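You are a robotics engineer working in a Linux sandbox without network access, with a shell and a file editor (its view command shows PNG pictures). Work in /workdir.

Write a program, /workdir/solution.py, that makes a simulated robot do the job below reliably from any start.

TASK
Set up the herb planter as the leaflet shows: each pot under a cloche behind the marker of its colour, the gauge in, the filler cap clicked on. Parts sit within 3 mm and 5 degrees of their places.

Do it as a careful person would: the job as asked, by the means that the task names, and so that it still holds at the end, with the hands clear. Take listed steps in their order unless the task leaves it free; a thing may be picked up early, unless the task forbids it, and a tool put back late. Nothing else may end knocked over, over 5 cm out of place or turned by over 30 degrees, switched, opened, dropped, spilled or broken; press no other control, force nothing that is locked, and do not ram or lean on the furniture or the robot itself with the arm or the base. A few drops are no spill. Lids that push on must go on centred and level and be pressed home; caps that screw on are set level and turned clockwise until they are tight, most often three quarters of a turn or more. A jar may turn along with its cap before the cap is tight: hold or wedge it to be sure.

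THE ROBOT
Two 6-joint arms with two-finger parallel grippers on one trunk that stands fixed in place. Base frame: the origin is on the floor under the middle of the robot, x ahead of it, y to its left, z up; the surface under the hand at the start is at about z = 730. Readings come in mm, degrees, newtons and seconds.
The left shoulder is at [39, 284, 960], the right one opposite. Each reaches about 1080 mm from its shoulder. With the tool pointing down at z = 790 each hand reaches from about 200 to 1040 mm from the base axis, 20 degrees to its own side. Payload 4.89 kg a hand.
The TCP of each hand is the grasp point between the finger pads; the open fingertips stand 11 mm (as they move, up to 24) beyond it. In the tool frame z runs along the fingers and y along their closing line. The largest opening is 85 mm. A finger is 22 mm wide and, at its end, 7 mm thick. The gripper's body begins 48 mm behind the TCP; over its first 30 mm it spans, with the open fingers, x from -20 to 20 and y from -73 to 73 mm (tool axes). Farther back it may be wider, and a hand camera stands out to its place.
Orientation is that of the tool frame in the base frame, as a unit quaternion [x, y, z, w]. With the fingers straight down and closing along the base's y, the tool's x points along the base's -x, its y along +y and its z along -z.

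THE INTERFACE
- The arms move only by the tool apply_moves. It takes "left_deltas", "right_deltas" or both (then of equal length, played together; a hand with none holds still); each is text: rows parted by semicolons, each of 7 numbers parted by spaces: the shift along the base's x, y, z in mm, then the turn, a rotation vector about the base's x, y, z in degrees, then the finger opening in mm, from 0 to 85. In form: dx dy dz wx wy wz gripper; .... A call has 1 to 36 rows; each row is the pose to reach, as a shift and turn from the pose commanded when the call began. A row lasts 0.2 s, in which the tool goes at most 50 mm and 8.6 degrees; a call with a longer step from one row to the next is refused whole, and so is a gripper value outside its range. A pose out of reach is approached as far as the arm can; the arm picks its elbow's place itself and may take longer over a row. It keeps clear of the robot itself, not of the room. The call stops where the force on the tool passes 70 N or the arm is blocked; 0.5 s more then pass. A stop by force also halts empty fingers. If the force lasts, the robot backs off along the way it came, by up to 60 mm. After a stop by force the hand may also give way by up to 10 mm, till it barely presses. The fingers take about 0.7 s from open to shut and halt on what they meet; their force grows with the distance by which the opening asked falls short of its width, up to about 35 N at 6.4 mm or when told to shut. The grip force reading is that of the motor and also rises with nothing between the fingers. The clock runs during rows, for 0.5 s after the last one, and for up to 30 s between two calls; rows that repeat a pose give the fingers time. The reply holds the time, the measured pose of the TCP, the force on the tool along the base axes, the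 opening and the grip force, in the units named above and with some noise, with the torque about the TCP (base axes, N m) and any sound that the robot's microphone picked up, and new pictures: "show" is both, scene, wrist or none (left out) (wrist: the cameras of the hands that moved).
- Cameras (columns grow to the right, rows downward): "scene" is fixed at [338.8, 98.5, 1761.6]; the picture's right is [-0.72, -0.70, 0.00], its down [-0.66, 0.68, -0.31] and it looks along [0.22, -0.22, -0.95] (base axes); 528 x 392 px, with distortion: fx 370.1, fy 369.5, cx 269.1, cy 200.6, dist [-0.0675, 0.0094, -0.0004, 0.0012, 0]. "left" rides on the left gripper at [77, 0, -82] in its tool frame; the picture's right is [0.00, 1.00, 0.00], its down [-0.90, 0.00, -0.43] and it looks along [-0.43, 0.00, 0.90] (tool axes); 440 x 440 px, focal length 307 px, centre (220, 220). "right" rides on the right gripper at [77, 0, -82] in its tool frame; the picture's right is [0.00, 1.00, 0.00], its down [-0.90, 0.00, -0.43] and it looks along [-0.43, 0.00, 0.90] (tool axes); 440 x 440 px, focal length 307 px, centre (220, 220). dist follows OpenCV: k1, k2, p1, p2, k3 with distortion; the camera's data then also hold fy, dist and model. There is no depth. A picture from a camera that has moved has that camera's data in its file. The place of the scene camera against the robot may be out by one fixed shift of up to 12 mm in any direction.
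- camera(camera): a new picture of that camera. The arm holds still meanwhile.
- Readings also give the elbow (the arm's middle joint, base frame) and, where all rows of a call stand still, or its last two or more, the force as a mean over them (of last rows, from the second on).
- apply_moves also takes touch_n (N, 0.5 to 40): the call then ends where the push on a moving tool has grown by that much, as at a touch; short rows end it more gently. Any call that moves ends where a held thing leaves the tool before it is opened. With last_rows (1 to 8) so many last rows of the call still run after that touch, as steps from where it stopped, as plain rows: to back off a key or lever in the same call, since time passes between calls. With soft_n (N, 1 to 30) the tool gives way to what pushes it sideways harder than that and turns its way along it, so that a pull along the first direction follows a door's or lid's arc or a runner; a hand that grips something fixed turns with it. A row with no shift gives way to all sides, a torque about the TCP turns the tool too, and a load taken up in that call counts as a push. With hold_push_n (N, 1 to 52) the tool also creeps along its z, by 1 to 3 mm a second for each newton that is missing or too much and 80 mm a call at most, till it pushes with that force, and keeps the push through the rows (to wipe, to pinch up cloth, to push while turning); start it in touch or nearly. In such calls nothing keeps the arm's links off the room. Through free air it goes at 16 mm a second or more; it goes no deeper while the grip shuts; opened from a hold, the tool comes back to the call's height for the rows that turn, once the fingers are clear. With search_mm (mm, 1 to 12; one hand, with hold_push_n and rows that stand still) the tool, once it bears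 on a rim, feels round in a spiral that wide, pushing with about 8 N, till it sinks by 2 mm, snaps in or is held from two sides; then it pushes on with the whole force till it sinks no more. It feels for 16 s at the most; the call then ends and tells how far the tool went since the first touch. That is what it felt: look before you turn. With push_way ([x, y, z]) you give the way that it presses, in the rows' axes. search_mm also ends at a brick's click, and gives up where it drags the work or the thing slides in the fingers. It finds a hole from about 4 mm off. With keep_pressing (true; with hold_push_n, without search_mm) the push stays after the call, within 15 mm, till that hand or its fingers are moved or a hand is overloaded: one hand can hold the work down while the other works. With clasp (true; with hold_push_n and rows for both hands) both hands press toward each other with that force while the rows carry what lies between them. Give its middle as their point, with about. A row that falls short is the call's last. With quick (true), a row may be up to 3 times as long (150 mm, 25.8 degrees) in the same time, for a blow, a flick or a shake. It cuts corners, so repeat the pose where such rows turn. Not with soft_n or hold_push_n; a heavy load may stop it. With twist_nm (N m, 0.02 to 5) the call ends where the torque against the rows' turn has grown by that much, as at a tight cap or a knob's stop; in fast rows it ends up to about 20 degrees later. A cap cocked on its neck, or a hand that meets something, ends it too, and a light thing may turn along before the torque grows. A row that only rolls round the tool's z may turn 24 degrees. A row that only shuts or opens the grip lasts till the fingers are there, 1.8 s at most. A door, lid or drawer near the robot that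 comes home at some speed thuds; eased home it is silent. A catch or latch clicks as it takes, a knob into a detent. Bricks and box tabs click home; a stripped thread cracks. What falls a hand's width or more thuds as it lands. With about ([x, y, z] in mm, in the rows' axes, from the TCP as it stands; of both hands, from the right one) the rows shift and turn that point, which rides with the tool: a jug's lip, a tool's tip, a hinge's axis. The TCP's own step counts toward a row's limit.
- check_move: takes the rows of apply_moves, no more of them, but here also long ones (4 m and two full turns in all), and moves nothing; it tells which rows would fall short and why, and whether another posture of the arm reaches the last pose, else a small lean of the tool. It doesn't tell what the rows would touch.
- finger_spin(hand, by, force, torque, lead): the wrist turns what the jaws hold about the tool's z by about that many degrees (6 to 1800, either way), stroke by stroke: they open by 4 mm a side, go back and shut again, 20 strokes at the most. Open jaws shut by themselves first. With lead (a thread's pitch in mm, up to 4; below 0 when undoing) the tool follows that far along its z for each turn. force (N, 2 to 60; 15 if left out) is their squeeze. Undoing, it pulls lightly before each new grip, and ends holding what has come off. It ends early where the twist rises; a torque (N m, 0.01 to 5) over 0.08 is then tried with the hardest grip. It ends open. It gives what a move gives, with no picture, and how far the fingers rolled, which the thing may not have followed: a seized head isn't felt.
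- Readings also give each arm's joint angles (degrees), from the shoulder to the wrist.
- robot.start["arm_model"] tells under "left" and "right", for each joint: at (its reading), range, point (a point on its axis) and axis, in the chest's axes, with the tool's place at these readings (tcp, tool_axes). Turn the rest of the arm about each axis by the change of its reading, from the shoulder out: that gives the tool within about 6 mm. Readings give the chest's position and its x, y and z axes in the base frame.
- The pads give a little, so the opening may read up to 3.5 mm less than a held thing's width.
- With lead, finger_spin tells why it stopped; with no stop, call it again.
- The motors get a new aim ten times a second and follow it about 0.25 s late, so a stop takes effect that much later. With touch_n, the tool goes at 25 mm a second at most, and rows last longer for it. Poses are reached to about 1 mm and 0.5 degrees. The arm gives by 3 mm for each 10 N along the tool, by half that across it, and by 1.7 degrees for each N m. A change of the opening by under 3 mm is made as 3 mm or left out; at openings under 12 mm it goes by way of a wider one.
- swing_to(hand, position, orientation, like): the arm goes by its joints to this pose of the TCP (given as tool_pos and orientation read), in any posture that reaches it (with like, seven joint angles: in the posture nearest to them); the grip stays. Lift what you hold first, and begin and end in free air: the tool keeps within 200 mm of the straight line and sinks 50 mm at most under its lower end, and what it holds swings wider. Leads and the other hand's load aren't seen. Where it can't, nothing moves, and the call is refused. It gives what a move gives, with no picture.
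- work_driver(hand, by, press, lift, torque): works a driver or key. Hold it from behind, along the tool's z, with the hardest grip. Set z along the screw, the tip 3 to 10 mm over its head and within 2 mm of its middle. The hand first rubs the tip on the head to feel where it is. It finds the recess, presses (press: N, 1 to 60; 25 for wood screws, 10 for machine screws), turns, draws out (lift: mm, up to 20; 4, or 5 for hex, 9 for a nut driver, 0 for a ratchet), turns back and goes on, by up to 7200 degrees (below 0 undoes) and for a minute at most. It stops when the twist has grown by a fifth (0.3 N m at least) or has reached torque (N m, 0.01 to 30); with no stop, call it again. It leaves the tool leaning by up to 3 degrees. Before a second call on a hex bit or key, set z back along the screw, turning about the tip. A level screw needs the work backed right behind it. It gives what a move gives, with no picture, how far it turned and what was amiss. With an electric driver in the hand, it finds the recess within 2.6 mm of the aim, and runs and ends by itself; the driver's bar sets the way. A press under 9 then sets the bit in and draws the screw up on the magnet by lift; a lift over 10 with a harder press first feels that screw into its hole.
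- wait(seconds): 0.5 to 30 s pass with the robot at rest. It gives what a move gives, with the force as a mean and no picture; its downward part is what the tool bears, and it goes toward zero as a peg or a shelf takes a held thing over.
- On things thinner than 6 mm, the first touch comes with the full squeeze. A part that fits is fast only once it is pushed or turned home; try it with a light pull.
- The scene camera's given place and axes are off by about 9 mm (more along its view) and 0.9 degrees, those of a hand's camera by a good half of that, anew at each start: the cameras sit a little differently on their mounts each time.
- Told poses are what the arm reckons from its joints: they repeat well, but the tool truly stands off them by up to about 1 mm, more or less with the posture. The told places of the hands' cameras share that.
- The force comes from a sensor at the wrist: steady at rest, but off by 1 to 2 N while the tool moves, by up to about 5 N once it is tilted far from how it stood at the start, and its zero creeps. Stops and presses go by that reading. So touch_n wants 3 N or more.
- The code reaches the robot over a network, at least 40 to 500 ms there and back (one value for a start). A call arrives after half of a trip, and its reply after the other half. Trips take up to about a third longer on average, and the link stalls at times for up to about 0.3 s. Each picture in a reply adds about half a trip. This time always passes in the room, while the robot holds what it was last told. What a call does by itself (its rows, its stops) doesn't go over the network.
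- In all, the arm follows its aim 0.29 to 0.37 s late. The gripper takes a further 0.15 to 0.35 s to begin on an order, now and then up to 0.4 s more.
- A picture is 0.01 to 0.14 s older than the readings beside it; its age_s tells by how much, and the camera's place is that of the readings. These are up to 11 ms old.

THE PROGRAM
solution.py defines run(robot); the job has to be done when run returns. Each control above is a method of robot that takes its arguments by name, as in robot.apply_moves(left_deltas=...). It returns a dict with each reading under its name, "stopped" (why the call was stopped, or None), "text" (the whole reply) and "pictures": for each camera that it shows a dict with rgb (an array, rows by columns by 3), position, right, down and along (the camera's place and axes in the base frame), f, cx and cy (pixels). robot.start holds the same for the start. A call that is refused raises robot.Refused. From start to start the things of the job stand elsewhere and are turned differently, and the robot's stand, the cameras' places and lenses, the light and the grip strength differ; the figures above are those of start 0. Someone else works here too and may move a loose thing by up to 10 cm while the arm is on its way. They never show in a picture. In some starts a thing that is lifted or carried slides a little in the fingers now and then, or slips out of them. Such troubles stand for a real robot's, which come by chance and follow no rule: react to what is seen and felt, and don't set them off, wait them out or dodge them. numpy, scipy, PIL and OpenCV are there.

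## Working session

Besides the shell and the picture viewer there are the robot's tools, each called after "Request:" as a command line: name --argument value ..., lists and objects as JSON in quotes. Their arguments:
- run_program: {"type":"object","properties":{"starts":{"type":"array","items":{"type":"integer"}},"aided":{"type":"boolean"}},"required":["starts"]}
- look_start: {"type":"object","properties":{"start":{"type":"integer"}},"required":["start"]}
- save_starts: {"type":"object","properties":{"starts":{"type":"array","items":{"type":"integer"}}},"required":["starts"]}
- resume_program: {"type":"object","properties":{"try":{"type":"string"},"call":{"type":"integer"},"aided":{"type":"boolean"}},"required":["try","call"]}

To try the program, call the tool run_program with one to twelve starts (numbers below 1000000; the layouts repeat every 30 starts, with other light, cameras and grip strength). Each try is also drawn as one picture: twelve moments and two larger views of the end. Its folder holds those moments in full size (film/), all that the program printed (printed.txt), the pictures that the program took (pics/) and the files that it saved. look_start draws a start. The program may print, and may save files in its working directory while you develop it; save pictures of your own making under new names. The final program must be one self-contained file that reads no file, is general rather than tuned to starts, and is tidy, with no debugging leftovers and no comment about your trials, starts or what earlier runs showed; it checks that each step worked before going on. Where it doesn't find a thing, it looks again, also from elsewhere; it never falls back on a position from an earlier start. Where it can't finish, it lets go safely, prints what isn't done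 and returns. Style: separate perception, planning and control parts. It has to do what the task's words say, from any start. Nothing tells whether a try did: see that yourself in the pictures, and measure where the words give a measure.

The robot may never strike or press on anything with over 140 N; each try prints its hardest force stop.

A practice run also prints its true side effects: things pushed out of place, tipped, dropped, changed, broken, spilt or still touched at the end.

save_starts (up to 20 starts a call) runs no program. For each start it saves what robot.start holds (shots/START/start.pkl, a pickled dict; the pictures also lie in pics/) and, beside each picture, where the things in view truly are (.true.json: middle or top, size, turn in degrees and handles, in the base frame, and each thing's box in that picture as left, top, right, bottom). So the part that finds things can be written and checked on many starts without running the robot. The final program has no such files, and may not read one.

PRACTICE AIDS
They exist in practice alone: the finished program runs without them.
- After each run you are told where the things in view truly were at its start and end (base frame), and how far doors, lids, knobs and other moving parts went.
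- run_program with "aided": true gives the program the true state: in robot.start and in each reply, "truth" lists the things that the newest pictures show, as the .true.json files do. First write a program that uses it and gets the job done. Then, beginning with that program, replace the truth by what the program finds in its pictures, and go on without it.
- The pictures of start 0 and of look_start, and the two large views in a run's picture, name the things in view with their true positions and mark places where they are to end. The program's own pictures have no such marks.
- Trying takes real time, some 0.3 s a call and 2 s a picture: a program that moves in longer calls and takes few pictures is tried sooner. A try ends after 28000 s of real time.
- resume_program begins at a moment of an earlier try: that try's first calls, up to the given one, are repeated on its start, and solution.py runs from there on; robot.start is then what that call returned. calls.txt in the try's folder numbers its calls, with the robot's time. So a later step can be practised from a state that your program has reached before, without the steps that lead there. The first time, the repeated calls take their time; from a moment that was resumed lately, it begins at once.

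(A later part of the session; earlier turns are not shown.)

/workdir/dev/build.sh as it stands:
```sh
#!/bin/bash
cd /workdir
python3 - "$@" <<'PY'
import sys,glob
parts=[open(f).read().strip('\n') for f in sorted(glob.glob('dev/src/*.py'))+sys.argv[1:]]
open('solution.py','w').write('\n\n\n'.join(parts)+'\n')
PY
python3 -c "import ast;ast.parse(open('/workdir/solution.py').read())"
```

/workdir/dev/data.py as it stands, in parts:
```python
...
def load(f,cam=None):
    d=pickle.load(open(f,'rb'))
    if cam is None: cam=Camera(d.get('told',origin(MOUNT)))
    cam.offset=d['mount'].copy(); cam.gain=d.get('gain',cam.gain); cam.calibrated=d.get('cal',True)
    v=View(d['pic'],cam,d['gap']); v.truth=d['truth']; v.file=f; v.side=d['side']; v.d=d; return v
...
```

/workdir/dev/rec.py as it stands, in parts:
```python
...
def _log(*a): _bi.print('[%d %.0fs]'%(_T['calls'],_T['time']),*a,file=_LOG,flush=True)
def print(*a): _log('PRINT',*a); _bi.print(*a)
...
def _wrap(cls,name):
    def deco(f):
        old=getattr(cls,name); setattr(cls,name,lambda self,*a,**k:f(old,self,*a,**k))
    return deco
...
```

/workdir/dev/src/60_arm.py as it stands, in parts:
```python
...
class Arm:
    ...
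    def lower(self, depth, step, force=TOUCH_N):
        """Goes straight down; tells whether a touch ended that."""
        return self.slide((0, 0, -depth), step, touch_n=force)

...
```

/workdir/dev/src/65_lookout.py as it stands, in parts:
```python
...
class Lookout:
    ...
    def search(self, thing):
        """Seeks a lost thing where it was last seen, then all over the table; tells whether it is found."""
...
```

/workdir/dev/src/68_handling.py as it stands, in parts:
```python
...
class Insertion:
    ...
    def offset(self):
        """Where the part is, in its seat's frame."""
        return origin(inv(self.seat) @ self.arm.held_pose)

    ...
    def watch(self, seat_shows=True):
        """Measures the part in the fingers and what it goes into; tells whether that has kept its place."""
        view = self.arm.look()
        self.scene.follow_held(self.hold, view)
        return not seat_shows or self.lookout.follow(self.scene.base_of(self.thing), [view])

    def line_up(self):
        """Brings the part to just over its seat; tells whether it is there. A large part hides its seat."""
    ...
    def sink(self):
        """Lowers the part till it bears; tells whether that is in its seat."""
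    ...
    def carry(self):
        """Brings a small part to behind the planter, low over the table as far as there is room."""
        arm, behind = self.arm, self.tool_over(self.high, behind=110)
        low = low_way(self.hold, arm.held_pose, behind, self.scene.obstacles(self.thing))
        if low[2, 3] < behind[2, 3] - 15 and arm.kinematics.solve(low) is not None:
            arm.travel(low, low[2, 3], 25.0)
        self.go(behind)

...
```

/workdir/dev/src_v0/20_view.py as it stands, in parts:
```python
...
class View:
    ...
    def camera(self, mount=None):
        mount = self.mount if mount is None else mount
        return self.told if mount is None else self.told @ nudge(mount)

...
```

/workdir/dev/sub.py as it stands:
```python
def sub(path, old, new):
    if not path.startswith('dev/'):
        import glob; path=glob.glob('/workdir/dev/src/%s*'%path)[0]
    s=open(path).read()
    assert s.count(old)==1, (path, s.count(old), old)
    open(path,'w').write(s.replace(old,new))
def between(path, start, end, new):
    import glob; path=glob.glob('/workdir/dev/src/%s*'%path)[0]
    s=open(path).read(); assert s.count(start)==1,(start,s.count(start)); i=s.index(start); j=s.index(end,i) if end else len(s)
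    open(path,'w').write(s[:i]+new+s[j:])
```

```bash
cd /workdir && cat runs/032_start202/printed.txt | cut -c1-330
```

```text
0 [508.8, 74.4, 882.2] [-0.7, -0.4, 0.5] [0.06, -0.14, 0.0] stopped in row 8  {}
1 [509.6, 73.7, 882.2] [-1.5, -0.4, 0.8] [0.08, -0.22, -0.01] stopped in row 8  {}
2 [508.7, 74.4, 882.1] [-1.1, -0.4, 0.6] [0.05, -0.17, 0.0] stopped in row 9  {}
3 [510.1, 74.7, 881.9] [-1.1, -0.2, 0.4] [0.03, -0.15, -0.01] stopped in row 8  {}
4 [508.3, 74.5, 882.1] [-0.3, -0.3, 0.1] [0.03, -0.06, 0.01] stopped in row 9  {}
5 [509.1, 74.1, 882.2] [-0.9, -0.3, 0.3] [0.04, -0.12, 0.0] stopped in row 9  {}
6 [508.7, 73.6, 882.1] [-0.5, -0.2, -0.1] [0.02, -0.08, -0.01] stopped in row 9  {}
7 [508.4, 75.1, 882.1] [0.0, -0.8, 0.8] [0.1, -0.03, -0.01] stopped in row 10 {}
8 [509.2, 74.3, 882.1] [-1.0, -0.7, 0.5] [0.1, -0.15, 0.01] stopped in row 9  {}
9 [509.2, 74.2, 882.0] [-1.1, -0.3, 0.2] [0.02, -0.18, 0.0] stopped in row 9  {}
10 [509.1, 74.4, 882.1] [-0.8, -0.6, 0.3] [0.07, -0.12, 0.0] stopped in row 9  {}
11 [509.0, 74.5, 882.0] [-0.7, -0.5, 0.8] [0.04, -0.13, 0.0] stopped in row 9  {}
12 [509.6, 74.0, 882.0] [-1.1, 0.0, 0.2] [-0.03, -0.15, 0.0] stopped in row 9  {}
13 [509.4, 73.9, 882.0] [-0.8, -1.0, -0.4] [0.14, -0.14, 0.01] stopped in row 9  {}
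14 [508.8, 74.4, 882.1] [-0.7, -0.5, 0.1] [0.07, -0.1, 0.0] stopped in row 8  {}
15 [509.4, 74.0, 881.9] [-0.9, -1.0, -0.2] [0.14, -0.14, 0.0] stopped in row 8  {}
16 [508.6, 73.3, 881.9] [-1.1, -0.4, 0.4] [0.03, -0.18, 0.01] stopped in row 8  {}
17 [509.1, 74.3, 881.9] [-0.8, -1.1, 0.3] [0.1, -0.1, -0.01] stopped in row 10 {}
18 [509.0, 74.3, 881.9] [-0.9, 0.0, -0.1] [-0.02, -0.14, 0.01] stopped in row 8  {}
19 [508.6, 74.3, 882.2] [-0.9, -0.4, 0.0] [0.04, -0.14, 0.01] stopped in row 9  {}
20 [510.2, 74.5, 881.9] [-1.0, -0.5, 0.0] [0.06, -0.16, 0.0] stopped in row 9  {}
21 [508.5, 74.4, 882.0] [-0.9, -0.8, 0.0] [0.1, -0.15, 0.01] stopped in row 9  {}
22 [509.3, 73.9, 881.8] [-1.4, -0.7, -0.2] [0.1, -0.23, -0.01] stopped in row 9  {}
23 [509.8, 74.8, 881.8] [-1.1, -1.1, 0.3] [0.16, -0.18, 0.01] stopped in row 9  {}
24 [508.3, 75.0, 882.0] [-0.4, -1.1, -0.4] [0.15, -0.09, 0.0] stopped in row 10 {}
25 [510.0, 74.0, 881.9] [-0.9, -0.8, 0.7] [0.12, -0.15, 0.0] stopped in row 9  {}
26 [508.9, 74.6, 882.0] [-1.2, -1.0, 0.6] [0.13, -0.2, 0.01] stopped in row 10 {}
27 [509.1, 74.6, 882.0] [-1.1, -0.8, 0.1] [0.07, -0.17, 0.0] stopped in row 9  {}
28 [509.3, 73.6, 882.0] [-1.5, -0.8, 1.1] [0.09, -0.24, -0.01] stopped in row 8  {}
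29 [507.8, 75.1, 881.8] [-0.9, -0.8, 0.1] [0.11, -0.16, -0.01] stopped in row 9  {}
30 [508.4, 74.3, 881.7] [-0.4, -1.0, 1.0] [0.11, -0.07, 0.0] stopped in row 8  {}
31 [509.5, 74.7, 881.9] [-1.2, -0.7, 0.1] [0.09, -0.2, 0.01] stopped in row 9  {}
32 [509.2, 74.8, 881.9] [-0.6, -0.9, 0.2] [0.12, -0.12, 0.0] stopped in row 9  {}
33 [508.4, 73.8, 881.9] [-1.2, -0.9, 0.5] [0.12, -0.19, 0.0] stopped in row 9  {}
34 [508.4, 74.4, 881.8] [-0.7, -0.9, 0.4] [0.12, -0.14, 0.02] stopped in row 9  {}
35 [509.9, 74.4, 881.7] [-1.4, -0.3, 0.2] [0.02, -0.21, 0.0] stopped in row 9  {}
36 [508.9, 75.3, 881.7] [-1.5, -0.4, 0.3] [0.04, -0.22, -0.01] stopped in row 9  {}
37 [509.6, 73.2, 881.8] [-1.1, -0.6, 0.4] [0.07, -0.18, -0.01] stopped in row 10 {}
38 [508.9, 73.7, 881.7] [-0.9, -0.9, -0.3] [0.1, -0.16, -0.01] stopped in row 10 {}
39 [509.8, 73.6, 881.7] [-1.0, -0.8, -0.1] [0.1, -0.16, -0.02] stopped in row 10 {}
40 [508.1, 75.1, 881.8] [-1.7, -0.5, 0.0] [0.06, -0.27, -0.02] stopped in row 9  {}
41 [508.8, 74.6, 881.7] [-0.8, -1.0, -0.1] [0.12, -0.13, -0.01] stopped in row 10 {}
42 [509.4, 73.6, 881.7] [-1.2, -0.7, -0.3] [0.11, -0.2, -0.01] stopped in row 10 {}
43 [509.1, 73.6, 881.6] [-1.4, -1.1, -0.4] [0.15, -0.2, -0.02] stopped in row 10 {}
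44 [508.2, 74.4, 881.5] [-1.1, -1.4, 0.1] [0.17, -0.16, 0.0] stopped in row 10 {}
45 [509.8, 75.0, 881.8] [-1.7, -0.9, 0.1] [0.12, -0.26, -0.01] stopped in row 10 {}
46 [508.5, 73.6, 881.7] [-1.0, -0.7, 0.1] [0.09, -0.18, -0.02] stopped in row 10 {}
47 [508.9, 74.5, 881.8] [-1.4, -1.1, 0.6] [0.13, -0.2, 0.0] stopped in row 10 {}
48 [508.3, 73.8, 881.7] [-0.9, -0.7, 0.0] [0.1, -0.14, 0.0] stopped in row 9  {}
49 [509.1, 74.6, 881.8] [-1.2, -1.2, -0.1] [0.14, -0.19, -0.03] stopped in row 9  {}
50 [508.9, 75.0, 881.6] [-1.2, -1.3, -0.2] [0.18, -0.19, 0.0] stopped in row 9  {}
51 [509.4, 74.1, 881.5] [-1.5, -0.7, -0.1] [0.07, -0.24, -0.01] stopped in row 9  {}
52 [508.3, 74.6, 881.5] [-0.9, -0.9, -0.6] [0.12, -0.13, -0.01] stopped in row 9  {}
53 [509.3, 73.8, 881.7] [-0.9, -1.2, -0.3] [0.15, -0.15, -0.01] stopped in row 9  {}
54 [509.5, 74.2, 881.6] [-1.3, -1.0, -0.2] [0.11, -0.2, 0.01] stopped in row 10 {}
55 [509.4, 74.2, 881.8] [-0.5, -0.7, 0.3] [0.11, -0.13, 0.0] stopped in row 10 {}
56 [507.9, 74.0, 881.7] [-0.9, -0.8, -0.4] [0.1, -0.16, 0.01] stopped in row 9  {}
57 [509.1, 74.3, 881.7] [-1.7, -1.4, -0.1] [0.19, -0.25, 0.0] stopped in row 9  {}
58 [509.0, 74.4, 881.8] [-1.0, -0.9, -0.4] [0.1, -0.19, 0.01] stopped in row 10 {}
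59 [509.7, 73.6, 881.5] [-1.2, -1.0, 0.3] [0.09, -0.16, -0.01] stopped in row 9  {}
```

```bash
cd /workdir && cat > solution.py <<'E'
import numpy as np
def state(robot):
    o = robot.camera(camera="scene")
    return {t["name"]: np.r_[t["centre"], t["tilt"], t["yaw"]] for t in o["truth"] if t["centre"][0] < 650 and t["name"] != "cloche"}
def rows(ds): return "; ".join("%.3f %.3f %.3f 0 0 0 0" % tuple(d) for d in ds)
def run(robot):
    rng = np.random.default_rng(1)
    p0 = np.array(robot.start["right_tool_pos"]); s0 = state(robot)
    for k in range(600):
        depth = 14.5 + rng.uniform(0, 1)
        n = int(np.ceil(depth))
        o = robot.apply_moves(right_deltas=rows([(0, 0, -depth * (i + 1) / n) for i in range(n)]), touch_n=4.0)
        odd = o["right_contact_force"][2] > 3 or o.get("heard") or not o["stopped"]
        if odd or k % 20 == 19:
            s = state(robot)
            ch = {n[:12]: (s[n] - s0[n]).round().astype(int).tolist() for n in s if n in s0 and np.abs(s[n] - s0[n]).max() > 2.5}
            if odd or ch or k % 100 == 99: print(k, o["right_tool_pos"], o["right_contact_force"], o.get("heard"), (o["stopped"] or "")[:17], ch)
            s0 = s
            if any(np.abs(v[:4]).max() > 20 for v in ch.values()): return
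        p0[2] = o["right_tool_pos"][2] + 4.7
        d = p0 + np.r_[rng.uniform(-0.3, 0.3, 2), rng.uniform(0, 1)] - o["right_tool_pos"]
        robot.apply_moves(right_deltas=rows([(0, 0, d[2]), d, d]))
E
```

```text
(no output)
```

Request:
resume_program --try "029_start202" --call 457 --aided true

```text
start 202: the program ran to its end; ended at 959 s after 123 calls; force stops 0; side effects: pl bell is still touched; picture: runs/033_start202/film.png
truly, at the start (base frame, mm): planter trough middle [727.0, -253.0, 759.0], turned -128.0 degrees; planter deck middle [795.0, 0.0, 753.0], turned 0.0 degrees; red basil pot middle [909.0, -491.0, 768.0], turned 95.0 degrees; red basil marker middle [723.0, 122.0, 759.0], turned 0.0 degrees; cloche middle [700.0, -605.0, 778.0], turned -90.0 degrees; yellow chives pot middle [700.0, -495.0, 768.0], turned -90.0 degrees; yellow chives marker middle [768.0, 122.0, 759.0], turned 0.0 degrees; cloche middle [795.0, -605.0, 778.0], turned -90.0 degrees; blue parsley pot middle [795.0, -495.0, 768.0], turned -90.0 degrees; blue parsley marker middle [678.0, 122.0, 759.0], turned 0.0 degrees; cloche middle [890.0, -605.0, 778.0], turned -90.0 degrees; water gauge middle [835.0, 122.0, 783.0], turned -90.0 degrees; filler cap middle [905.0, 122.0, 748.0], turned -90.0 degrees; planter deck board middle [795.0, 50.0, 750.0], turned -90.0 degrees
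truly, at the end (base frame, mm): planter trough middle [500.0, -19.0, 759.0], turned -89.0 degrees; planter deck middle [500.0, -19.0, 794.0], turned -89.0 degrees; red basil pot middle [509.0, 73.0, 778.0], turned 126.0 degrees; red basil marker middle [480.0, 33.0, 793.0], turned -143.0 degrees; cloche middle [508.0, 74.0, 830.0], turned -33.0 degrees; yellow chives pot middle [510.0, -3.0, 778.0], turned -57.0 degrees; yellow chives marker middle [490.0, -12.0, 807.0], turned -170.0 degrees; cloche middle [795.0, -605.0, 778.0], turned -90.0 degrees; blue parsley pot middle [511.0, -79.0, 778.0], turned -37.0 degrees; blue parsley marker middle [459.0, -79.0, 811.0], turned -90.0 degrees; cloche middle [890.0, -605.0, 778.0], turned -90.0 degrees; water gauge middle [481.0, -137.0, 788.0], turned -121.0 degrees; filler cap middle [524.0, -136.0, 801.0], turned -104.0 degrees; planter deck board middle [795.0, 50.0, 750.0], turned -90.0 degrees; sprouter tray board middle [700.0, 149.0, 500.0], turned -90.0 degrees
59 [508.8, 74.3, 883.8] [-0.9, -1.2, 0.0] None stopped in row 10 {'red basil ma': [23, -41, -18, 90, -54], 'yellow chive': [32, -9, -4, 90, -80], 'blue parsley': [0, -1, 0, 0, 15], 'water gauge': [-1, -2, 0, 0, -17]}
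```

```bash
cd /workdir; cat runs/033_start202/printed.txt | cut -c1-330 | tail -30
```

```text
59 [508.8, 74.3, 883.8] [-0.9, -1.2, 0.0] None stopped in row 10 {'red basil ma': [23, -41, -18, 90, -54], 'yellow chive': [32, -9, -4, 90, -80], 'blue parsley': [0, -1, 0, 0, 15], 'water gauge': [-1, -2, 0, 0, -17]}
```

```bash
cd /workdir && cat > solution.py <<'E'
import numpy as np
def state(robot):
    o = robot.camera(camera="scene")
    return {t["name"]: np.r_[t["centre"], t["tilt"], t["yaw"]] for t in o["truth"] if t["centre"][0] < 650}
def rows(ds): return "; ".join("%.3f %.3f %.3f 0 0 0 0" % tuple(d) for d in ds)
def run(robot):
    rng = np.random.default_rng(1)
    p0 = np.array(robot.start["right_tool_pos"]); s0 = state(robot)
    for k in range(200):
        depth = 14.5 + rng.uniform(0, 1)
        n = int(np.ceil(depth))
        o = robot.apply_moves(right_deltas=rows([(0, 0, -depth * (i + 1) / n) for i in range(n)]), touch_n=4.0)
        print(k, o["time"], o["right_tool_pos"], o["right_contact_force"], o["right_finger_gap"], o["right_finger_force"], o.get("heard"), (o["stopped"] or "")[:17], end=" ")
        if k % 20 == 19:
            s = state(robot)
            ch = {n[:12]: (s[n] - s0[n]).round().astype(int).tolist() for n in s if n in s0 and np.abs(s[n] - s0[n]).max() > 2.5}
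            print(ch, end=" ")
            s0 = s
            if any(np.abs(v[:4]).max() > 20 for v in ch.values()): return
        p0[2] = o["right_tool_pos"][2] + 4.7
        d = p0 + np.r_[rng.uniform(-0.3, 0.3, 2), rng.uniform(0, 1)] - o["right_tool_pos"]
        o = robot.apply_moves(right_deltas=rows([(0, 0, d[2]), d, d]))
        print(o["right_contact_force"], o.get("heard"))
E
```

```text
(no output)
```

Request:
resume_program --try "029_start202" --call 457 --aided true

```text
start 202: the program ran to its end; ended at 1477 s after 411 calls; force stops 0; side effects: pl bell is still touched; picture: runs/034_start202/film.png
truly, at the start (base frame, mm): planter trough middle [727.0, -253.0, 759.0], turned -128.0 degrees; planter deck middle [795.0, 0.0, 753.0], turned 0.0 degrees; red basil pot middle [909.0, -491.0, 768.0], turned 95.0 degrees; red basil marker middle [723.0, 122.0, 759.0], turned 0.0 degrees; cloche middle [700.0, -605.0, 778.0], turned -90.0 degrees; yellow chives pot middle [700.0, -495.0, 768.0], turned -90.0 degrees; yellow chives marker middle [768.0, 122.0, 759.0], turned 0.0 degrees; cloche middle [795.0, -605.0, 778.0], turned -90.0 degrees; blue parsley pot middle [795.0, -495.0, 768.0], turned -90.0 degrees; blue parsley marker middle [678.0, 122.0, 759.0], turned 0.0 degrees; cloche middle [890.0, -605.0, 778.0], turned -90.0 degrees; water gauge middle [835.0, 122.0, 783.0], turned -90.0 degrees; filler cap middle [905.0, 122.0, 748.0], turned -90.0 degrees; planter deck board middle [795.0, 50.0, 750.0], turned -90.0 degrees
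truly, at the end (base frame, mm): planter trough middle [501.0, -19.0, 759.0], turned -89.0 degrees; planter deck middle [501.0, -19.0, 794.0], turned -89.0 degrees; red basil pot middle [508.0, 74.0, 778.0], turned 126.0 degrees; red basil marker middle [456.0, 72.0, 811.0], turned -88.0 degrees; cloche middle [509.0, 74.0, 835.0], turned -35.0 degrees; yellow chives pot middle [511.0, -3.0, 778.0], turned -86.0 degrees; yellow chives marker middle [458.0, -4.0, 811.0], turned -88.0 degrees; cloche middle [795.0, -605.0, 778.0], turned -90.0 degrees; blue parsley pot middle [512.0, -78.0, 778.0], turned -33.0 degrees; blue parsley marker middle [460.0, -80.0, 811.0], turned -89.0 degrees; cloche middle [890.0, -605.0, 778.0], turned -90.0 degrees; water gauge middle [483.0, -137.0, 788.0], turned -36.0 degrees; filler cap middle [525.0, -136.0, 801.0], turned -104.0 degrees; planter deck board middle [795.0, 50.0, 750.0], turned -90.0 degrees; sprouter tray board middle [700.0, 149.0, 500.0], turned -90.0 degrees
row 9  [-1.1, -0.9, -0.8] None
177 1394.8 [508.7, 73.8, 881.8] [-0.4, -1.0, 0.3] 17.6 41.2 None stopped in row 9  [-0.6, -1.2, -1.2] None
178 1398.4 [509.2, 74.6, 881.9] [-0.1, -1.1, 0.4] 17.6 40.4 None stopped in row 9  [-0.3, -1.2, -0.8] None
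179 1401.8 [508.6, 73.6, 881.8] [-0.4, -1.1, 0.4] 17.6 40.9 None stopped in row 8  {} [-1.4, -0.7, -0.3] None
180 1405.7 [508.5, 74.8, 881.7] [-1.0, -0.9, 0.3] 17.6 41.3 None stopped in row 9  [-0.8, -1.1, -0.4] None
181 1409.4 [509.1, 74.3, 881.8] [-0.9, -1.3, -0.4] 17.6 40.7 None stopped in row 9  [-0.3, -1.0, 0.0] None
182 1413.0 [509.1, 74.4, 882.0] [-0.7, -1.0, 0.4] 17.6 40.8 None stopped in row 9  [-0.9, -0.9, -0.7] None
183 1416.7 [509.6, 73.8, 881.9] [-0.6, -1.2, 0.8] 17.6 41.2 None stopped in row 9  [-1.1, -1.1, -0.3] None
184 1420.2 [508.8, 74.5, 881.9] [-0.8, -1.3, 0.4] 17.6 40.8 None stopped in row 8  [-0.8, -1.2, -0.8] None
185 1424.0 [508.6, 73.8, 881.9] [-0.9, -1.3, 0.2] 17.6 40.1 None stopped in row 9  [-0.9, -1.2, -0.7] None
186 1427.7 [508.7, 73.7, 881.6] [-1.0, -1.2, 0.5] 17.6 40.9 None stopped in row 9  [-0.9, -1.1, -0.5] None
187 1431.3 [509.3, 74.6, 881.6] [-0.6, -1.3, -0.2] 17.6 40.7 None stopped in row 8  [-0.4, -1.4, -0.3] None
188 1435.1 [509.1, 74.7, 881.7] [-0.5, -1.1, -0.2] 17.6 40.7 None stopped in row 9  [-0.3, -0.8, -0.1] None
189 1438.7 [509.0, 74.5, 881.5] [-0.3, -1.5, 0.4] 17.6 40.7 None stopped in row 8  [-0.4, -0.8, -0.7] None
190 1442.4 [509.0, 74.7, 881.7] [-0.4, -1.0, -0.1] 17.6 41.0 None stopped in row 9  [-0.5, -1.0, -0.2] None
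191 1446.2 [509.0, 73.1, 881.6] [-0.9, -1.4, 0.6] 17.6 40.6 None stopped in row 10 [-0.2, -1.1, -0.6] None
192 1450.0 [508.4, 74.8, 881.6] [-0.4, -1.7, 0.8] 17.6 40.9 None stopped in row 9  [-0.2, -0.5, -0.3] None
193 1453.8 [509.3, 74.2, 881.7] [-0.8, -0.5, -0.4] 17.6 41.3 None stopped in row 9  [-0.4, -1.2, -0.2] None
194 1457.4 [509.2, 74.1, 881.7] [-0.2, -1.4, 0.1] 17.6 40.4 None stopped in row 9  [-0.1, -0.9, -0.2] None
195 1460.8 [509.0, 74.2, 881.8] [-0.5, -1.3, 0.4] 17.6 40.5 None stopped in row 8  [-0.9, -0.9, -0.2] None
196 1464.7 [509.0, 74.3, 881.9] [-0.7, -1.5, 0.2] 17.6 40.9 None stopped in row 10 [-0.3, -1.1, -0.5] None
197 1468.4 [508.8, 74.3, 881.6] [-0.6, -0.9, 0.3] 17.6 40.8 None stopped in row 9  [-0.2, -1.1, -0.1] None
198 1472.1 [509.5, 74.0, 881.6] [-0.7, -1.2, 0.6] 17.6 41.4 None stopped in row 9  [0.0, -0.8, -0.5] None
199 1475.8 [508.1, 74.2, 881.7] [0.2, -1.2, 0.0] 17.6 40.8 None stopped in row 9  {} [-0.5, -1.0, -0.5] None
```

```bash
cd /workdir; wc -l runs/034_start202/printed.txt; cat runs/034_start202/printed.txt | cut -c1-260 | sed 's/stopped in //; s/None//g' | tail -26
```

```text
200 runs/034_start202/printed.txt
174 1383.6 [509.5, 74.5, 881.9] [-0.7, -0.4, 0.6] 17.6 41.1  row 9  [-0.7, -0.7, -1.0] 
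175 1387.4 [509.0, 73.7, 882.0] [-0.5, -0.9, 0.2] 17.6 40.5  row 9  [-0.3, -0.9, -0.5] 
176 1391.1 [509.0, 73.7, 882.0] [-1.1, -0.7, 0.4] 17.6 40.4  row 9  [-1.1, -0.9, -0.8] 
177 1394.8 [508.7, 73.8, 881.8] [-0.4, -1.0, 0.3] 17.6 41.2  row 9  [-0.6, -1.2, -1.2] 
178 1398.4 [509.2, 74.6, 881.9] [-0.1, -1.1, 0.4] 17.6 40.4  row 9  [-0.3, -1.2, -0.8] 
179 1401.8 [508.6, 73.6, 881.8] [-0.4, -1.1, 0.4] 17.6 40.9  row 8  {} [-1.4, -0.7, -0.3] 
180 1405.7 [508.5, 74.8, 881.7] [-1.0, -0.9, 0.3] 17.6 41.3  row 9  [-0.8, -1.1, -0.4] 
181 1409.4 [509.1, 74.3, 881.8] [-0.9, -1.3, -0.4] 17.6 40.7  row 9  [-0.3, -1.0, 0.0] 
182 1413.0 [509.1, 74.4, 882.0] [-0.7, -1.0, 0.4] 17.6 40.8  row 9  [-0.9, -0.9, -0.7] 
183 1416.7 [509.6, 73.8, 881.9] [-0.6, -1.2, 0.8] 17.6 41.2  row 9  [-1.1, -1.1, -0.3] 
184 1420.2 [508.8, 74.5, 881.9] [-0.8, -1.3, 0.4] 17.6 40.8  row 8  [-0.8, -1.2, -0.8] 
185 1424.0 [508.6, 73.8, 881.9] [-0.9, -1.3, 0.2] 17.6 40.1  row 9  [-0.9, -1.2, -0.7] 
186 1427.7 [508.7, 73.7, 881.6] [-1.0, -1.2, 0.5] 17.6 40.9  row 9  [-0.9, -1.1, -0.5] 
187 1431.3 [509.3, 74.6, 881.6] [-0.6, -1.3, -0.2] 17.6 40.7  row 8  [-0.4, -1.4, -0.3] 
188 1435.1 [509.1, 74.7, 881.7] [-0.5, -1.1, -0.2] 17.6 40.7  row 9  [-0.3, -0.8, -0.1] 
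189 1438.7 [509.0, 74.5, 881.5] [-0.3, -1.5, 0.4] 17.6 40.7  row 8  [-0.4, -0.8, -0.7] 
190 1442.4 [509.0, 74.7, 881.7] [-0.4, -1.0, -0.1] 17.6 41.0  row 9  [-0.5, -1.0, -0.2] 
191 1446.2 [509.0, 73.1, 881.6] [-0.9, -1.4, 0.6] 17.6 40.6  row 10 [-0.2, -1.1, -0.6] 
192 1450.0 [508.4, 74.8, 881.6] [-0.4, -1.7, 0.8] 17.6 40.9  row 9  [-0.2, -0.5, -0.3] 
193 1453.8 [509.3, 74.2, 881.7] [-0.8, -0.5, -0.4] 17.6 41.3  row 9  [-0.4, -1.2, -0.2] 
194 1457.4 [509.2, 74.1, 881.7] [-0.2, -1.4, 0.1] 17.6 40.4  row 9  [-0.1, -0.9, -0.2] 
195 1460.8 [509.0, 74.2, 881.8] [-0.5, -1.3, 0.4] 17.6 40.5  row 8  [-0.9, -0.9, -0.2] 
196 1464.7 [509.0, 74.3, 881.9] [-0.7, -1.5, 0.2] 17.6 40.9  row 10 [-0.3, -1.1, -0.5] 
197 1468.4 [508.8, 74.3, 881.6] [-0.6, -0.9, 0.3] 17.6 40.8  row 9  [-0.2, -1.1, -0.1] 
198 1472.1 [509.5, 74.0, 881.6] [-0.7, -1.2, 0.6] 17.6 41.4  row 9  [0.0, -0.8, -0.5] 
199 1475.8 [508.1, 74.2, 881.7] [0.2, -1.2, 0.0] 17.6 40.8  row 9  {} [-0.5, -1.0, -0.5] 
```

```bash
cd /workdir; grep -n "{'" runs/034_start202/printed.txt | cut -c1-420; awk '{print $1, $5, $8}' runs/034_start202/printed.txt | tr -d '],' | awk '{printf "%s:%s/%s ", $1, $2-880, $3}' | cut -c1-3000
```

```text
20:19 812.2 [509.1, 74.0, 881.6] [-0.5, -0.6, 0.3] 17.6 40.9 None stopped in row 9  {'cloche': [1, 0, -5, 0, -1], 'yellow chive': [2, -1, 0, 0, -42], 'blue parsley': [1, 0, 0, 0, 18], 'water gauge': [1, -2, 0, 0, 68]} [-1.3, -0.6, -0.1] None
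0:2.2/0.7 1:2.2/0.3 2:2.2/0.4 3:2.2/0.9 4:2.2/0.3 5:2.1/0.5 6:2.1/0.5 7:2/1.0 8:2/0.4 9:2.3/0.4 10:1.9/0.3 11:2.2/0.3 12:2/0.1 13:2.2/0.3 14:1.9/0.2 15:2.1/0.6 16:2/0.0 17:1.8/0.1 18:1.6/-0.5 19:1.6/0.3 20:1.7/0.7 21:1.4/0.5 22:1.3/0.3 23:1.3/0.4 24:1.3/0.2 25:1.3/0.1 26:1.3/0.4 27:1.3/0.1 28:1.3/0.4 29:1.3/0.0 30:1.2/0.2 31:1.2/0.4 32:1.1/0.1 33:1.1/0.5 34:1.3/0.2 35:1.4/0.0 36:1.2/0.6 37:0.9/-0.1 38:1.2/0.4 39:1/0.6 40:1.1/-0.4 41:1.2/0.2 42:1/0.3 43:1.1/-0.1 44:1/0.2 45:1.1/0.0 46:3.8/-0.2 47:3.8/0.2 48:3.9/0.8 49:3.8/0.9 50:3.7/0.3 51:3.8/-0.2 52:3.5/0.4 53:3.5/0.1 54:3.6/-0.1 55:3.5/0.0 56:3.6/0.6 57:3.5/0.4 58:3.7/-0.3 59:3.5/-0.1 60:3.5/0.5 61:3.6/-0.1 62:3.5/0.3 63:3.6/0.1 64:3.7/0.0 65:3.5/-0.3 66:3.5/-0.2 67:3.5/0.1 68:3.4/0.2 69:3.4/0.4 70:3.5/0.9 71:3.3/0.8 72:3.5/0.2 73:3.4/0.4 74:3.6/-0.3 75:3.4/0.0 76:3.6/-0.1 77:3.4/-0.3 78:3.4/0.3 79:3.4/-0.1 80:3.4/-0.4 81:3.4/-0.3 82:3.4/1.4 83:3.2/0.4 84:3.2/0.1 85:3.3/-0.5 86:3.2/-0.3 87:3.3/-0.2 88:3.4/0.0 89:3.3/-0.2 90:3.2/-0.1 91:3.3/0.9 92:3.2/0.6 93:3.1/-0.2 94:3.1/0.0 95:3.1/0.2 96:3.2/-0.1 97:3.2/0.1 98:3.3/0.0 99:2.9/-0.3 100:3/0.6 101:3.2/0.4 102:3/0.3 103:3.2/0.0 104:3.3/0.2 105:3.2/0.2 106:3.2/0.2 107:3.3/0.4 108:3.1/0.4 109:2.7/0.2 110:3.1/0.6 111:2.9/0.6 112:3/0.2 113:3/1.0 114:3/-0.2 115:3.1/0.7 116:3.1/0.7 117:3/0.7 118:3.1/0.5 119:3/-0.3 120:2.9/0.3 121:3.1/0.8 122:3.1/0.0 123:3.1/0.7 124:2.8/0.1 125:2.9/0.4 126:2.9/0.5 127:2.9/0.7 128:2.9/0.8 129:2.9/0.3 130:3.1/-0.6 131:2.8/0.5 132:2.8/0.1 133:2.9/0.3 134:2.7/0.3 135:2.7/0.1 136:2.7/0.4 137:2.6/0.1 138:2.7/-0.5 139:2.7/-0.2 140:2.7/-0.1 141:2.7/0.1 142:2.7/0.2 143:2.6/0.2 144:2.7/-0.1 145:2.6/0.1 146:2.8/0.1 147:2.7/0.0 148:2.7/0.2 149:2.5/0.3 150:2.7/-0.1 151:2.6/-0.3 152:2.6/0.0 153:2.8/0.2 154:2.5/-0.2 155:2.6/0.8 156:2.7/-0.1 157:2.6/0.4 158:2.4/0.2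 159:2.6/0.1 160:2.4/-0.1 161:2.5/-0.1 162:2.5/0.2 163:2.6/0.0 164:2.4/-0.5 165:2.7/-0.2 166:2.5/0.2 167:2.4/0.6 168:2.5/-0.2 169:2.3/-0.3 170:2.4/0.0 171:2.5/-0.9 172:1.9/0.3 173:1.8/0.0 174:1.9/0.6 175:2/0.2 176:2/0.4 177:1.8/0.3 178:1.9/0.4 179:1.8/0.4 180:1.7/0.3 181:1.8/-0.4 182:2/0.4 183:1.9/0.8 184:1.9/0.4 185:1.9/0.2 186:1.6/0.5 187:1.6/-0.2 188:1.7/-0.2 189:1.5/0.4 190:1.7/-0.1 191:1.6/0.6 192:1.6/0.8 193:1.7/-0.4 194:1.7/0.1 195:1.8/0.4 196:1.9/0.2 197:1.6/0.3 198:1.6/0.6 199:1.7/0.0 
```

```bash
cd /workdir && cat > solution.py <<'E'
import numpy as np
def state(robot):
    o = robot.camera(camera="scene")
    s = {t["name"]: np.r_[t["centre"], t["tilt"], t["yaw"]] for t in o["truth"] if t["centre"][0] < 650}
    return s
def go(robot, d, w, g, n=3):
    return robot.apply_moves(right_deltas="; ".join(["%.3f %.3f %.3f %.3f %.3f %.3f %.1f" % (*d, *w, g)] * n))
def run(robot):
    rng = np.random.default_rng(2)
    p = np.array(robot.start["right_tool_pos"]); p0 = p.copy(); s0 = state(robot)
    def check(tag):
        nonlocal s0
        s = state(robot)
        ch = {n[:12]: (s[n] - s0[n]).round().astype(int).tolist() for n in s if n in s0 and np.abs(s[n] - s0[n]).max() > (4.5 if n == "cloche" else 2.5)}
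        if ch: print(tag, ch)
        s0 = s
        return any(np.abs(v[:4]).max() > 20 for v in ch.values())
    for k in range(90):
        w = np.r_[rng.uniform(-0.7, 0.7, 2), 0]
        c = s0["cloche"]
        err = np.array([508.5, 74.0]) - c[:2] if k and np.abs(np.array([508.5, 74.0]) - c[:2]).max() > 0.9 else np.zeros(2)
        o = go(robot, np.r_[0.6 * err, 882.2 + rng.uniform(1.5, 2.6) - p[2]], w, 0); p = np.array(o["right_tool_pos"])
        o = go(robot, np.zeros(3), np.zeros(3), 28)
        if check("%d release" % k): return
        o = go(robot, np.r_[p0[:2], 882.2] - o["right_tool_pos"], -w, 28)
        o = go(robot, np.zeros(3), np.zeros(3), 0)
        o = go(robot, np.r_[0, 0, 3.5], np.zeros(3), 0); p = np.array(o["right_tool_pos"])
        if check("%d regrip" % k): return
        if k % 15 == 14: print(k, p, s0["cloche"], o["right_finger_gap"])
E
```

```text
(no output)
```

Request:
resume_program --try "029_start202" --call 457 --aided true

```text
start 202: the program ran to its end; ended at 1439 s after 631 calls; force stops 0; side effects: pl bell is still touched; picture: runs/035_start202/film.png
truly, at the start (base frame, mm): planter trough middle [727.0, -253.0, 759.0], turned -128.0 degrees; planter deck middle [795.0, 0.0, 753.0], turned 0.0 degrees; red basil pot middle [909.0, -491.0, 768.0], turned 95.0 degrees; red basil marker middle [723.0, 122.0, 759.0], turned 0.0 degrees; cloche middle [700.0, -605.0, 778.0], turned -90.0 degrees; yellow chives pot middle [700.0, -495.0, 768.0], turned -90.0 degrees; yellow chives marker middle [768.0, 122.0, 759.0], turned 0.0 degrees; cloche middle [795.0, -605.0, 778.0], turned -90.0 degrees; blue parsley pot middle [795.0, -495.0, 768.0], turned -90.0 degrees; blue parsley marker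 middle [678.0, 122.0, 759.0], turned 0.0 degrees; cloche middle [890.0, -605.0, 778.0], turned -90.0 degrees; water gauge middle [835.0, 122.0, 783.0], turned -90.0 degrees; filler cap middle [905.0, 122.0, 748.0], turned -90.0 degrees; planter deck board middle [795.0, 50.0, 750.0], turned -90.0 degrees
truly, at the end (base frame, mm): planter trough middle [499.0, -19.0, 759.0], turned -89.0 degrees; planter deck middle [500.0, -19.0, 794.0], turned -89.0 degrees; red basil pot middle [509.0, 74.0, 778.0], turned 125.0 degrees; red basil marker middle [457.0, 73.0, 811.0], turned -89.0 degrees; cloche middle [509.0, 73.0, 833.0], turned -33.0 degrees; yellow chives pot middle [509.0, -3.0, 778.0], turned 4.0 degrees; yellow chives marker middle [457.0, -3.0, 811.0], turned -92.0 degrees; cloche middle [795.0, -605.0, 778.0], turned -90.0 degrees; blue parsley pot middle [510.0, -78.0, 778.0], turned -53.0 degrees; blue parsley marker middle [458.0, -79.0, 811.0], turned -89.0 degrees; cloche middle [890.0, -605.0, 778.0], turned -90.0 degrees; water gauge middle [481.0, -135.0, 788.0], turned -76.0 degrees; filler cap middle [523.0, -135.0, 801.0], turned -104.0 degrees; planter deck board middle [795.0, 50.0, 750.0], turned -90.0 degrees; sprouter tray board middle [700.0, 149.0, 500.0], turned -90.0 degrees
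0 release {'cloche': [1, 0, -5, 0, -1]}
14 [508.9  74.2 885.8] [509.  74. 833.   0. -33.] 17.6
29 [508.7  73.9 885.4] [509.  75. 833.   0. -32.] 17.6
44 [509.1  74.2 884.9] [509.  75. 833.   0. -33.] 17.6
59 [509.4  73.9 885.7] [509.  74. 833.   0. -33.] 17.6
72 regrip {'yellow chive': [0, 0, 0, 0, 48], 'water gauge': [-1, 1, 0, 0, 28]}
74 [509.1  74.3 886.3] [508.  74. 833.   0. -33.] 17.6
89 [509.6  73.8 885.1] [509.  73. 833.   0. -33.] 17.6
```

```bash
cd /workdir; dev/build.sh; md5sum solution.py; cat runs/035_start202/printed.txt | cut -c1-260 | tail -30
```

```text
e890f615005f88f721bcb8d7b545f054  solution.py
0 release {'cloche': [1, 0, -5, 0, -1]}
14 [508.9  74.2 885.8] [509.  74. 833.   0. -33.] 17.6
29 [508.7  73.9 885.4] [509.  75. 833.   0. -32.] 17.6
44 [509.1  74.2 884.9] [509.  75. 833.   0. -33.] 17.6
59 [509.4  73.9 885.7] [509.  74. 833.   0. -33.] 17.6
72 regrip {'yellow chive': [0, 0, 0, 0, 48], 'water gauge': [-1, 1, 0, 0, 28]}
74 [509.1  74.3 886.3] [508.  74. 833.   0. -33.] 17.6
89 [509.6  73.8 885.1] [509.  73. 833.   0. -33.] 17.6
```

```bash
cd /workdir; cat > dev/jolts.py <<'E'
"""jolts.py rundirs : seated parts that turned between two views"""
import sys,glob,pickle,numpy as np,os
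sys.path.insert(0,'/workdir')
n=0
for run in sys.argv[1:]:
    fs=sorted(glob.glob(run+'/v[0-9]*.pkl'))
    if not fs: continue
    last={}; held=None; out=[]; ok=False
    for f in fs:
        try: d=pickle.load(open(f,'rb'))
        except Exception as e: continue
        if d.get('hold'): held=d['hold'][0]
        for t in d.get('truth') or []:
            ok=True
            z={'pot':778,'uge':788}.get(t['name'][-3:])
            if z is None: continue
            key=t['name']; mine=held and held.split()[-1]==key.split()[-1] and (key.split()[0] in held or 'gauge' in key)
            seated=abs(t['centre'][2]-z)<1 and t['tilt']<2 and t['centre'][0]<680
            if key in last and not mine:
                dy=(t['yaw']-last[key][0]+180)%360-180
                if abs(dy)>6 or not seated: out.append((os.path.basename(f)[:4],held,key[:8],round(dy),'' if seated else 'OUT',last[key][1]))
            if seated and not (mine and d.get('hold')): last[key]=(t['yaw'],os.path.basename(f)[:4])
            else: last.pop(key,None)
    n+=ok
    if out: print(run,out[:6])
print(n,'runs')
E
python3 dev/jolts.py runs/01[4-9]_* runs/02[0-8]_* 2>&1 | cut -c1-400
```

```text
runs/025_start55 [('v100', 'the red marker', 'red basi', 15, 'OUT', 'v100'), ('v100', 'the red marker', 'yellow c', 85, 'OUT', 'v100'), ('v100', 'the red marker', 'blue par', 142, 'OUT', 'v100'), ('v101', 'the red marker', 'red basi', 15, 'OUT', 'v101'), ('v101', 'the red marker', 'yellow c', 85, 'OUT', 'v101'), ('v101', 'the red marker', 'blue par', 142, 'OUT', 'v101')]
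78 runs
```

```bash
cd /workdir && n=$(grep -n "===== the gauge install" runs/025_start55/log.txt | head -1 | cut -d: -f1); grep -n "=====" runs/025_start55/log.txt | head -14; awk -v n=$n 'NR>=n' runs/025_start55/log.txt | grep -v "   fit\|look v" | head -40 | cut -c1-260
```

```text
62:[21 48s] ===== the trough draw_trough
77:[49 100s] ===== the deck install
108:[100 194s] ===== the filler cap install
176:[195 403s] ===== the red pot install
246:[295 616s] ===== the yellow pot install
310:[379 794s] ===== the blue pot install
337:[418 867s] ===== the red marker install
410:[504 1052s] ===== the yellow marker install
507:[612 1284s] ===== the blue marker install
532:[648 1349s] ===== the gauge install
766:[882 1922s] ===== the deck review
983:[1096 2437s] ===== the gauge install
1200:[1308 2952s] ===== the deck review
1417:[1521 3467s] ===== the gauge install
[648 1349s] ===== the gauge install
[662 1372s]    bias the gauge change [ 0.3  0.  -0.4] [-0.  -0.2 -0. ] 0.85/44/0.1 GRASP err [ 0.3 -0.4 -0.3] tilt 0
[670 1390s] PRINT the gauge: DROPPED on purpose
[671 1391s] PRINT the gauge: it slipped out of the fingers
[677 1406s]    TRUE water gauge [526.0, 27.0, 738.0] yaw -51.0 tilt 86
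[679 1412s]    SEAT? the gauge [143, 144] [-1.4  1.9 -3.2] [0. 0. 0.] 0.23/44/0.2 err [ -99.5 -161.7   46.8] ttilt 86
[686 1450s] PRINT the gauge: no hand can get at it
[689 1457s]    TRUE water gauge [565.0, 17.0, 738.0] yaw 154.0 tilt 86
[691 1462s]    SEAT? the gauge [145, 146] [-3.2  3.5 -0.4] [-0. -0.  0.] 0.23/10/1.1 err [-137.1 -149.8   49.6] ttilt 86
[701 1489s]    STOP stopped in row 12 (right hand): the force on the tool changed by as much as was asked; the commanded pose now lies on the row's li  (561.7 10.7 753.9 yaw 64.5 tilt 0.3) [0.5 1.  0.8] gap 21.6
[705 1494s]    bias the gauge change [0.2 0.7 0.1] [-0.1 -0.   0. ] 0.81/46/0.2 GRASP err [-0.1  0.9 -0.3] ttilt 86 tilt 86
[706 1497s]    HANDOVER right the gauge
[709 1503s]    held the gauge change [-0.1  0.4 -0.1] [ 0.1 -0.   0. ] 0.78/43/0.1 GRASP err [-0.   0.7  0.3] ttilt 43 tilt 43
[724 1538s]    learn the gauge change [ 0.1 -0.  -0.4] [-0.   0.1 -0. ] 0.84/43/0.1 GRASP err [ 0.4 -0.8 -0.1] ttilt 43 tilt 43
[727 1545s]    held the gauge change [ 0.1  0.  -0.2] [-0.  0. -0.] 0.86/44/0.1 GRASP err [ 0.1 -0.1 -0.5] tilt 0
[729 1547s]    held the gauge change [ 0.1  0.  -0.2] [-0.  0. -0.] 0.86/44/0.1 GRASP err [ 0.5 -0.2 -0.2] tilt 0
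[734 1559s]    STOP stopped in row 20 (left hand): the force on the tool changed by as much as was asked; the commanded pose now lies on the row's lin thud, thud, thud (424.5 -136.1 839.3 yaw -26.2 tilt 0.1) [ 1.2  0.3 -0.2] gap 17.6
[735 1562s]      thud, thud, thud, thud (423.5 -136.0 831.6 yaw -26.2 tilt 0.2) [-3.4  0.5  4.7] gap 17.6
[736 1562s]    held the gauge change [-0.  -0.  -2.2] [ 0.  0. -0.] 0.19/19/0.2 GRASP err [ -1.    1.2 -14. ] ttilt 9 tilt 0
[736 1562s] PRINT the gauge: the deck is not where it was
[751 1601s]    TRUE planter deck [405.0, -19.0, 801.0] yaw -73.0 tilt 0
[751 1601s]    TRUE red basil pot [392.0, 98.0, 822.0] yaw 26.0 tilt 74
[751 1601s]    TRUE red basil marker [429.0, 1325.0, 1.0] yaw 4.0 tilt 90
[751 1601s]    TRUE yellow chives pot [409.0, 5.0, 811.0] yaw 120.0 tilt 39
[751 1601s]    TRUE yellow chives marker [825.0, -46.0, 731.0] yaw 73.0 tilt 90
[751 1601s]    TRUE blue parsley pot [606.0, 139.0, 764.0] yaw 51.0 tilt 77
[751 1601s]    TRUE blue parsley marker [845.0, 44.0, 741.0] yaw 167.0 tilt 90
[751 1601s]    TRUE water gauge [647.0, -129.0, 738.0] yaw 112.0 tilt 86
[751 1601s]    TRUE filler cap [460.0, -124.0, 808.0] yaw 26.0 tilt 0
[753 1606s]    SEAT? the deck [155, 156] [-5.3 -1.9  0.5] [-3.9 -1.2 -0.8] 0.28/183/0.2 err [29.2  6.5 -6. ] yaw -14.0
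[757 1619s]    SEAT? the deck [157, 158] [-1.7 -1.2  0.3] [-5.4 -0.8 -0.7] 0.25/161/0.2 err [30.3  2.9 -6.2] yaw -13.9
[776 1659s] PRINT the gauge: the deck is nowhere to be seen
[780 1680s]    SEAT? the deck [167, 168] [-4.4 -1.2 -2.7] [-3.  -1.7 -1. ] 0.28/176/0.2 err [30.   5.6 -9.2] yaw -14.1
[784 1693s]    SEAT? the deck [169, 170] [-1.9 -1.4  0.9] [-5.4 -0.9 -0.8] 0.25/160/0.2 err [30.1  3.1 -5.6] yaw -13.9
[802 1730s] PRINT the gauge: the deck is nowhere to be seen
[806 1742s]    SEAT? the deck [179, 180] [-6.5 -2.2  1.1] [-3.7 -1.6 -1. ] 0.28/182/0.2 err [28.9  7.6 -5.4] yaw -14.1
[810 1755s]    SEAT? the deck [181, 182] [-1.5 -1.7  1.3] [-4.8 -1.1 -0.8] 0.24/155/0.2 err [29.8  2.6 -5.2] yaw -13.9
[829 1794s] PRINT the gauge: the deck is nowhere to be seen
[833 1807s]    SEAT? the deck [191, 192] [-4.6 -1.1 -2.1] [-3.  -1.7 -1. ] 0.29/183/0.2 err [30.   5.8 -8.6] yaw -14.1
[837 1819s]    SEAT? the deck [193, 194] [-1.7 -1.6  1. ] [-5.3 -1.2 -1. ] 0.25/162/0.2 err [29.9  2.9 -5.5] yaw -14.1
```

```bash
cd /workdir && for k in cloche gauge marker pot cap; do echo == $k; grep -h "sunk.*$k" runs/02[0-38]_*/log.txt | python3 -c "
import sys,re,numpy as np
z=np.array([[float(x) for x in re.search(r'\] +sunk.*?\[(.*?)\]',l).group(1).split()] for l in sys.stdin if re.search(r'\] +sunk',l)])
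print(len(z),'mean',z.mean(0).round(2),'sd',z.std(0).round(2),'z pct',np.percentile(z[:,2],[0,1,5,50,95,99,100]).round(1))"; done; grep -h "NOTSUNK" runs/02[0-38]_*/log.txt | cut -c1-140 | head -20
```

```text
== cloche
179 mean [0.06 0.01 0.02] sd [0.53 0.47 0.26] z pct [-0.9 -0.7 -0.3  0.   0.4  0.8  1.1]
== gauge
60 mean [-0.07 -0.19  0.52] sd [0.37 0.41 0.19] z pct [0.2 0.2 0.3 0.5 0.9 0.9 1. ]
== marker
179 mean [-0.03  0.01 -0.02] sd [0.46 0.39 0.5 ] z pct [-3.  -1.8 -0.5  0.   0.8  1.5  1.8]
== pot
180 mean [ 0.22 -0.05  0.06] sd [0.39 0.42 0.22] z pct [-1.1 -0.7 -0.3  0.1  0.4  0.5  0.8]
== cap
60 mean [ 0.26 -0.15  1.16] sd [0.42 0.39 0.36] z pct [-0.2  0.   0.5  1.2  1.6  1.7  1.8]
[132 227s]    NOTSUNK the filler cap [-0.1  0.3  9.8] F [ 0.2 -0.4  0.6]
[134 285s]    NOTSUNK the filler cap [ 0.5 -0.8  1.2] F [-0.41  0.66  6.54]
[127 223s]    NOTSUNK the filler cap [ 0.3 -0.2  1.3] F [ 0.41 -0.51  6.89]
[327 669s]    NOTSUNK the red marker [ 0.5  0.1 15.3] F [ 0.1 -0.1  0.1]
[125 250s]    NOTSUNK the deck [ 6.4 -9.1  4.8] F [ 1.76 -0.77  5.82]
[84 168s]    NOTSUNK the deck [-0.1 -0.3  3.6] F [ 0.1 -0.2  0.3]
[111 216s]    NOTSUNK the deck [ 3.4 -4.6  6.1] F [-0.77 -0.03  6.02]
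[304 556s]    NOTSUNK the red marker [ 0.1 -0.6 14.8] F [-0.2 -0.8  0.9]
[173 351s]    NOTSUNK the filler cap [ 1.1  0.7 13.7] F [-0.1   0.18  7.75]
[184 380s]    NOTSUNK the filler cap [ 0.8 -0.5 13.5] F [-0.19  0.04  7.71]
[195 408s]    NOTSUNK the filler cap [ 0.2  0.1 13.4] F [-0.15 -0.04  7.77]
[206 437s]    NOTSUNK the filler cap [ 1.7 -0.1 13.5] F [-0.18  0.1   7.8 ]
[151 287s]    NOTSUNK the filler cap [ 0.7 -0.1  9.8] F [-0.2  0.7  0.4]
```

```bash
cd /workdir && python3 - <<'E'
import sys; sys.path.insert(0,'dev')
from sub import sub
sub('68','''    PUSH_N = 10.0

    def __init__(self, arm, scene, lookout):''','''    PUSH_N = 10.0
    HOVER = 1.8

    def __init__(self, arm, scene, lookout):''')
sub('68','''        elif bears and self.offset[2] > 2.2 and kind is not CLOCHE:
''','''        elif bears and self.offset[2] > 2.2:
''')
sub('68','''        return self.offset[2] < 0.4 * kind.entry and norm(self.offset[:2]) < (2.0 if kind is CLOCHE else 5.0)
''','''        return self.offset[2] < 0.4 * kind.entry and norm(self.offset[:2]) < 5.0

    def cover(self):
        """Lowers a cloche over its pot till it all but stands, without pressing on the deck; tells whether it does."""
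        self.arm.lower(self.offset[2] - self.HOVER, 1.0)
        return self.watch() and self.offset[2] < 2 * self.HOVER and norm(self.offset[:2]) < 2.0
''')
sub('68','''            self.carry()
        for _ in range(self.TRIES):
            if self.line_up() and self.sink():
''','''            self.carry()
        put_in = self.cover if self.thing.kind is CLOCHE else self.sink
        for _ in range(self.TRIES):
            if self.line_up() and put_in():
''')
E
cat > dev/rec2.py <<'E'
@_wrap(Insertion,'cover')
def _(old,self):
    r=old(self); _log('   covered' if r else '   NOTSUNK',self.thing.name,self.offset.round(1),'F',self.arm.force); return r
E
dev/build.sh dev/rec.py dev/rec2.py; awk 'length>120' dev/src/*.py | head
```

```text
(no output)
```

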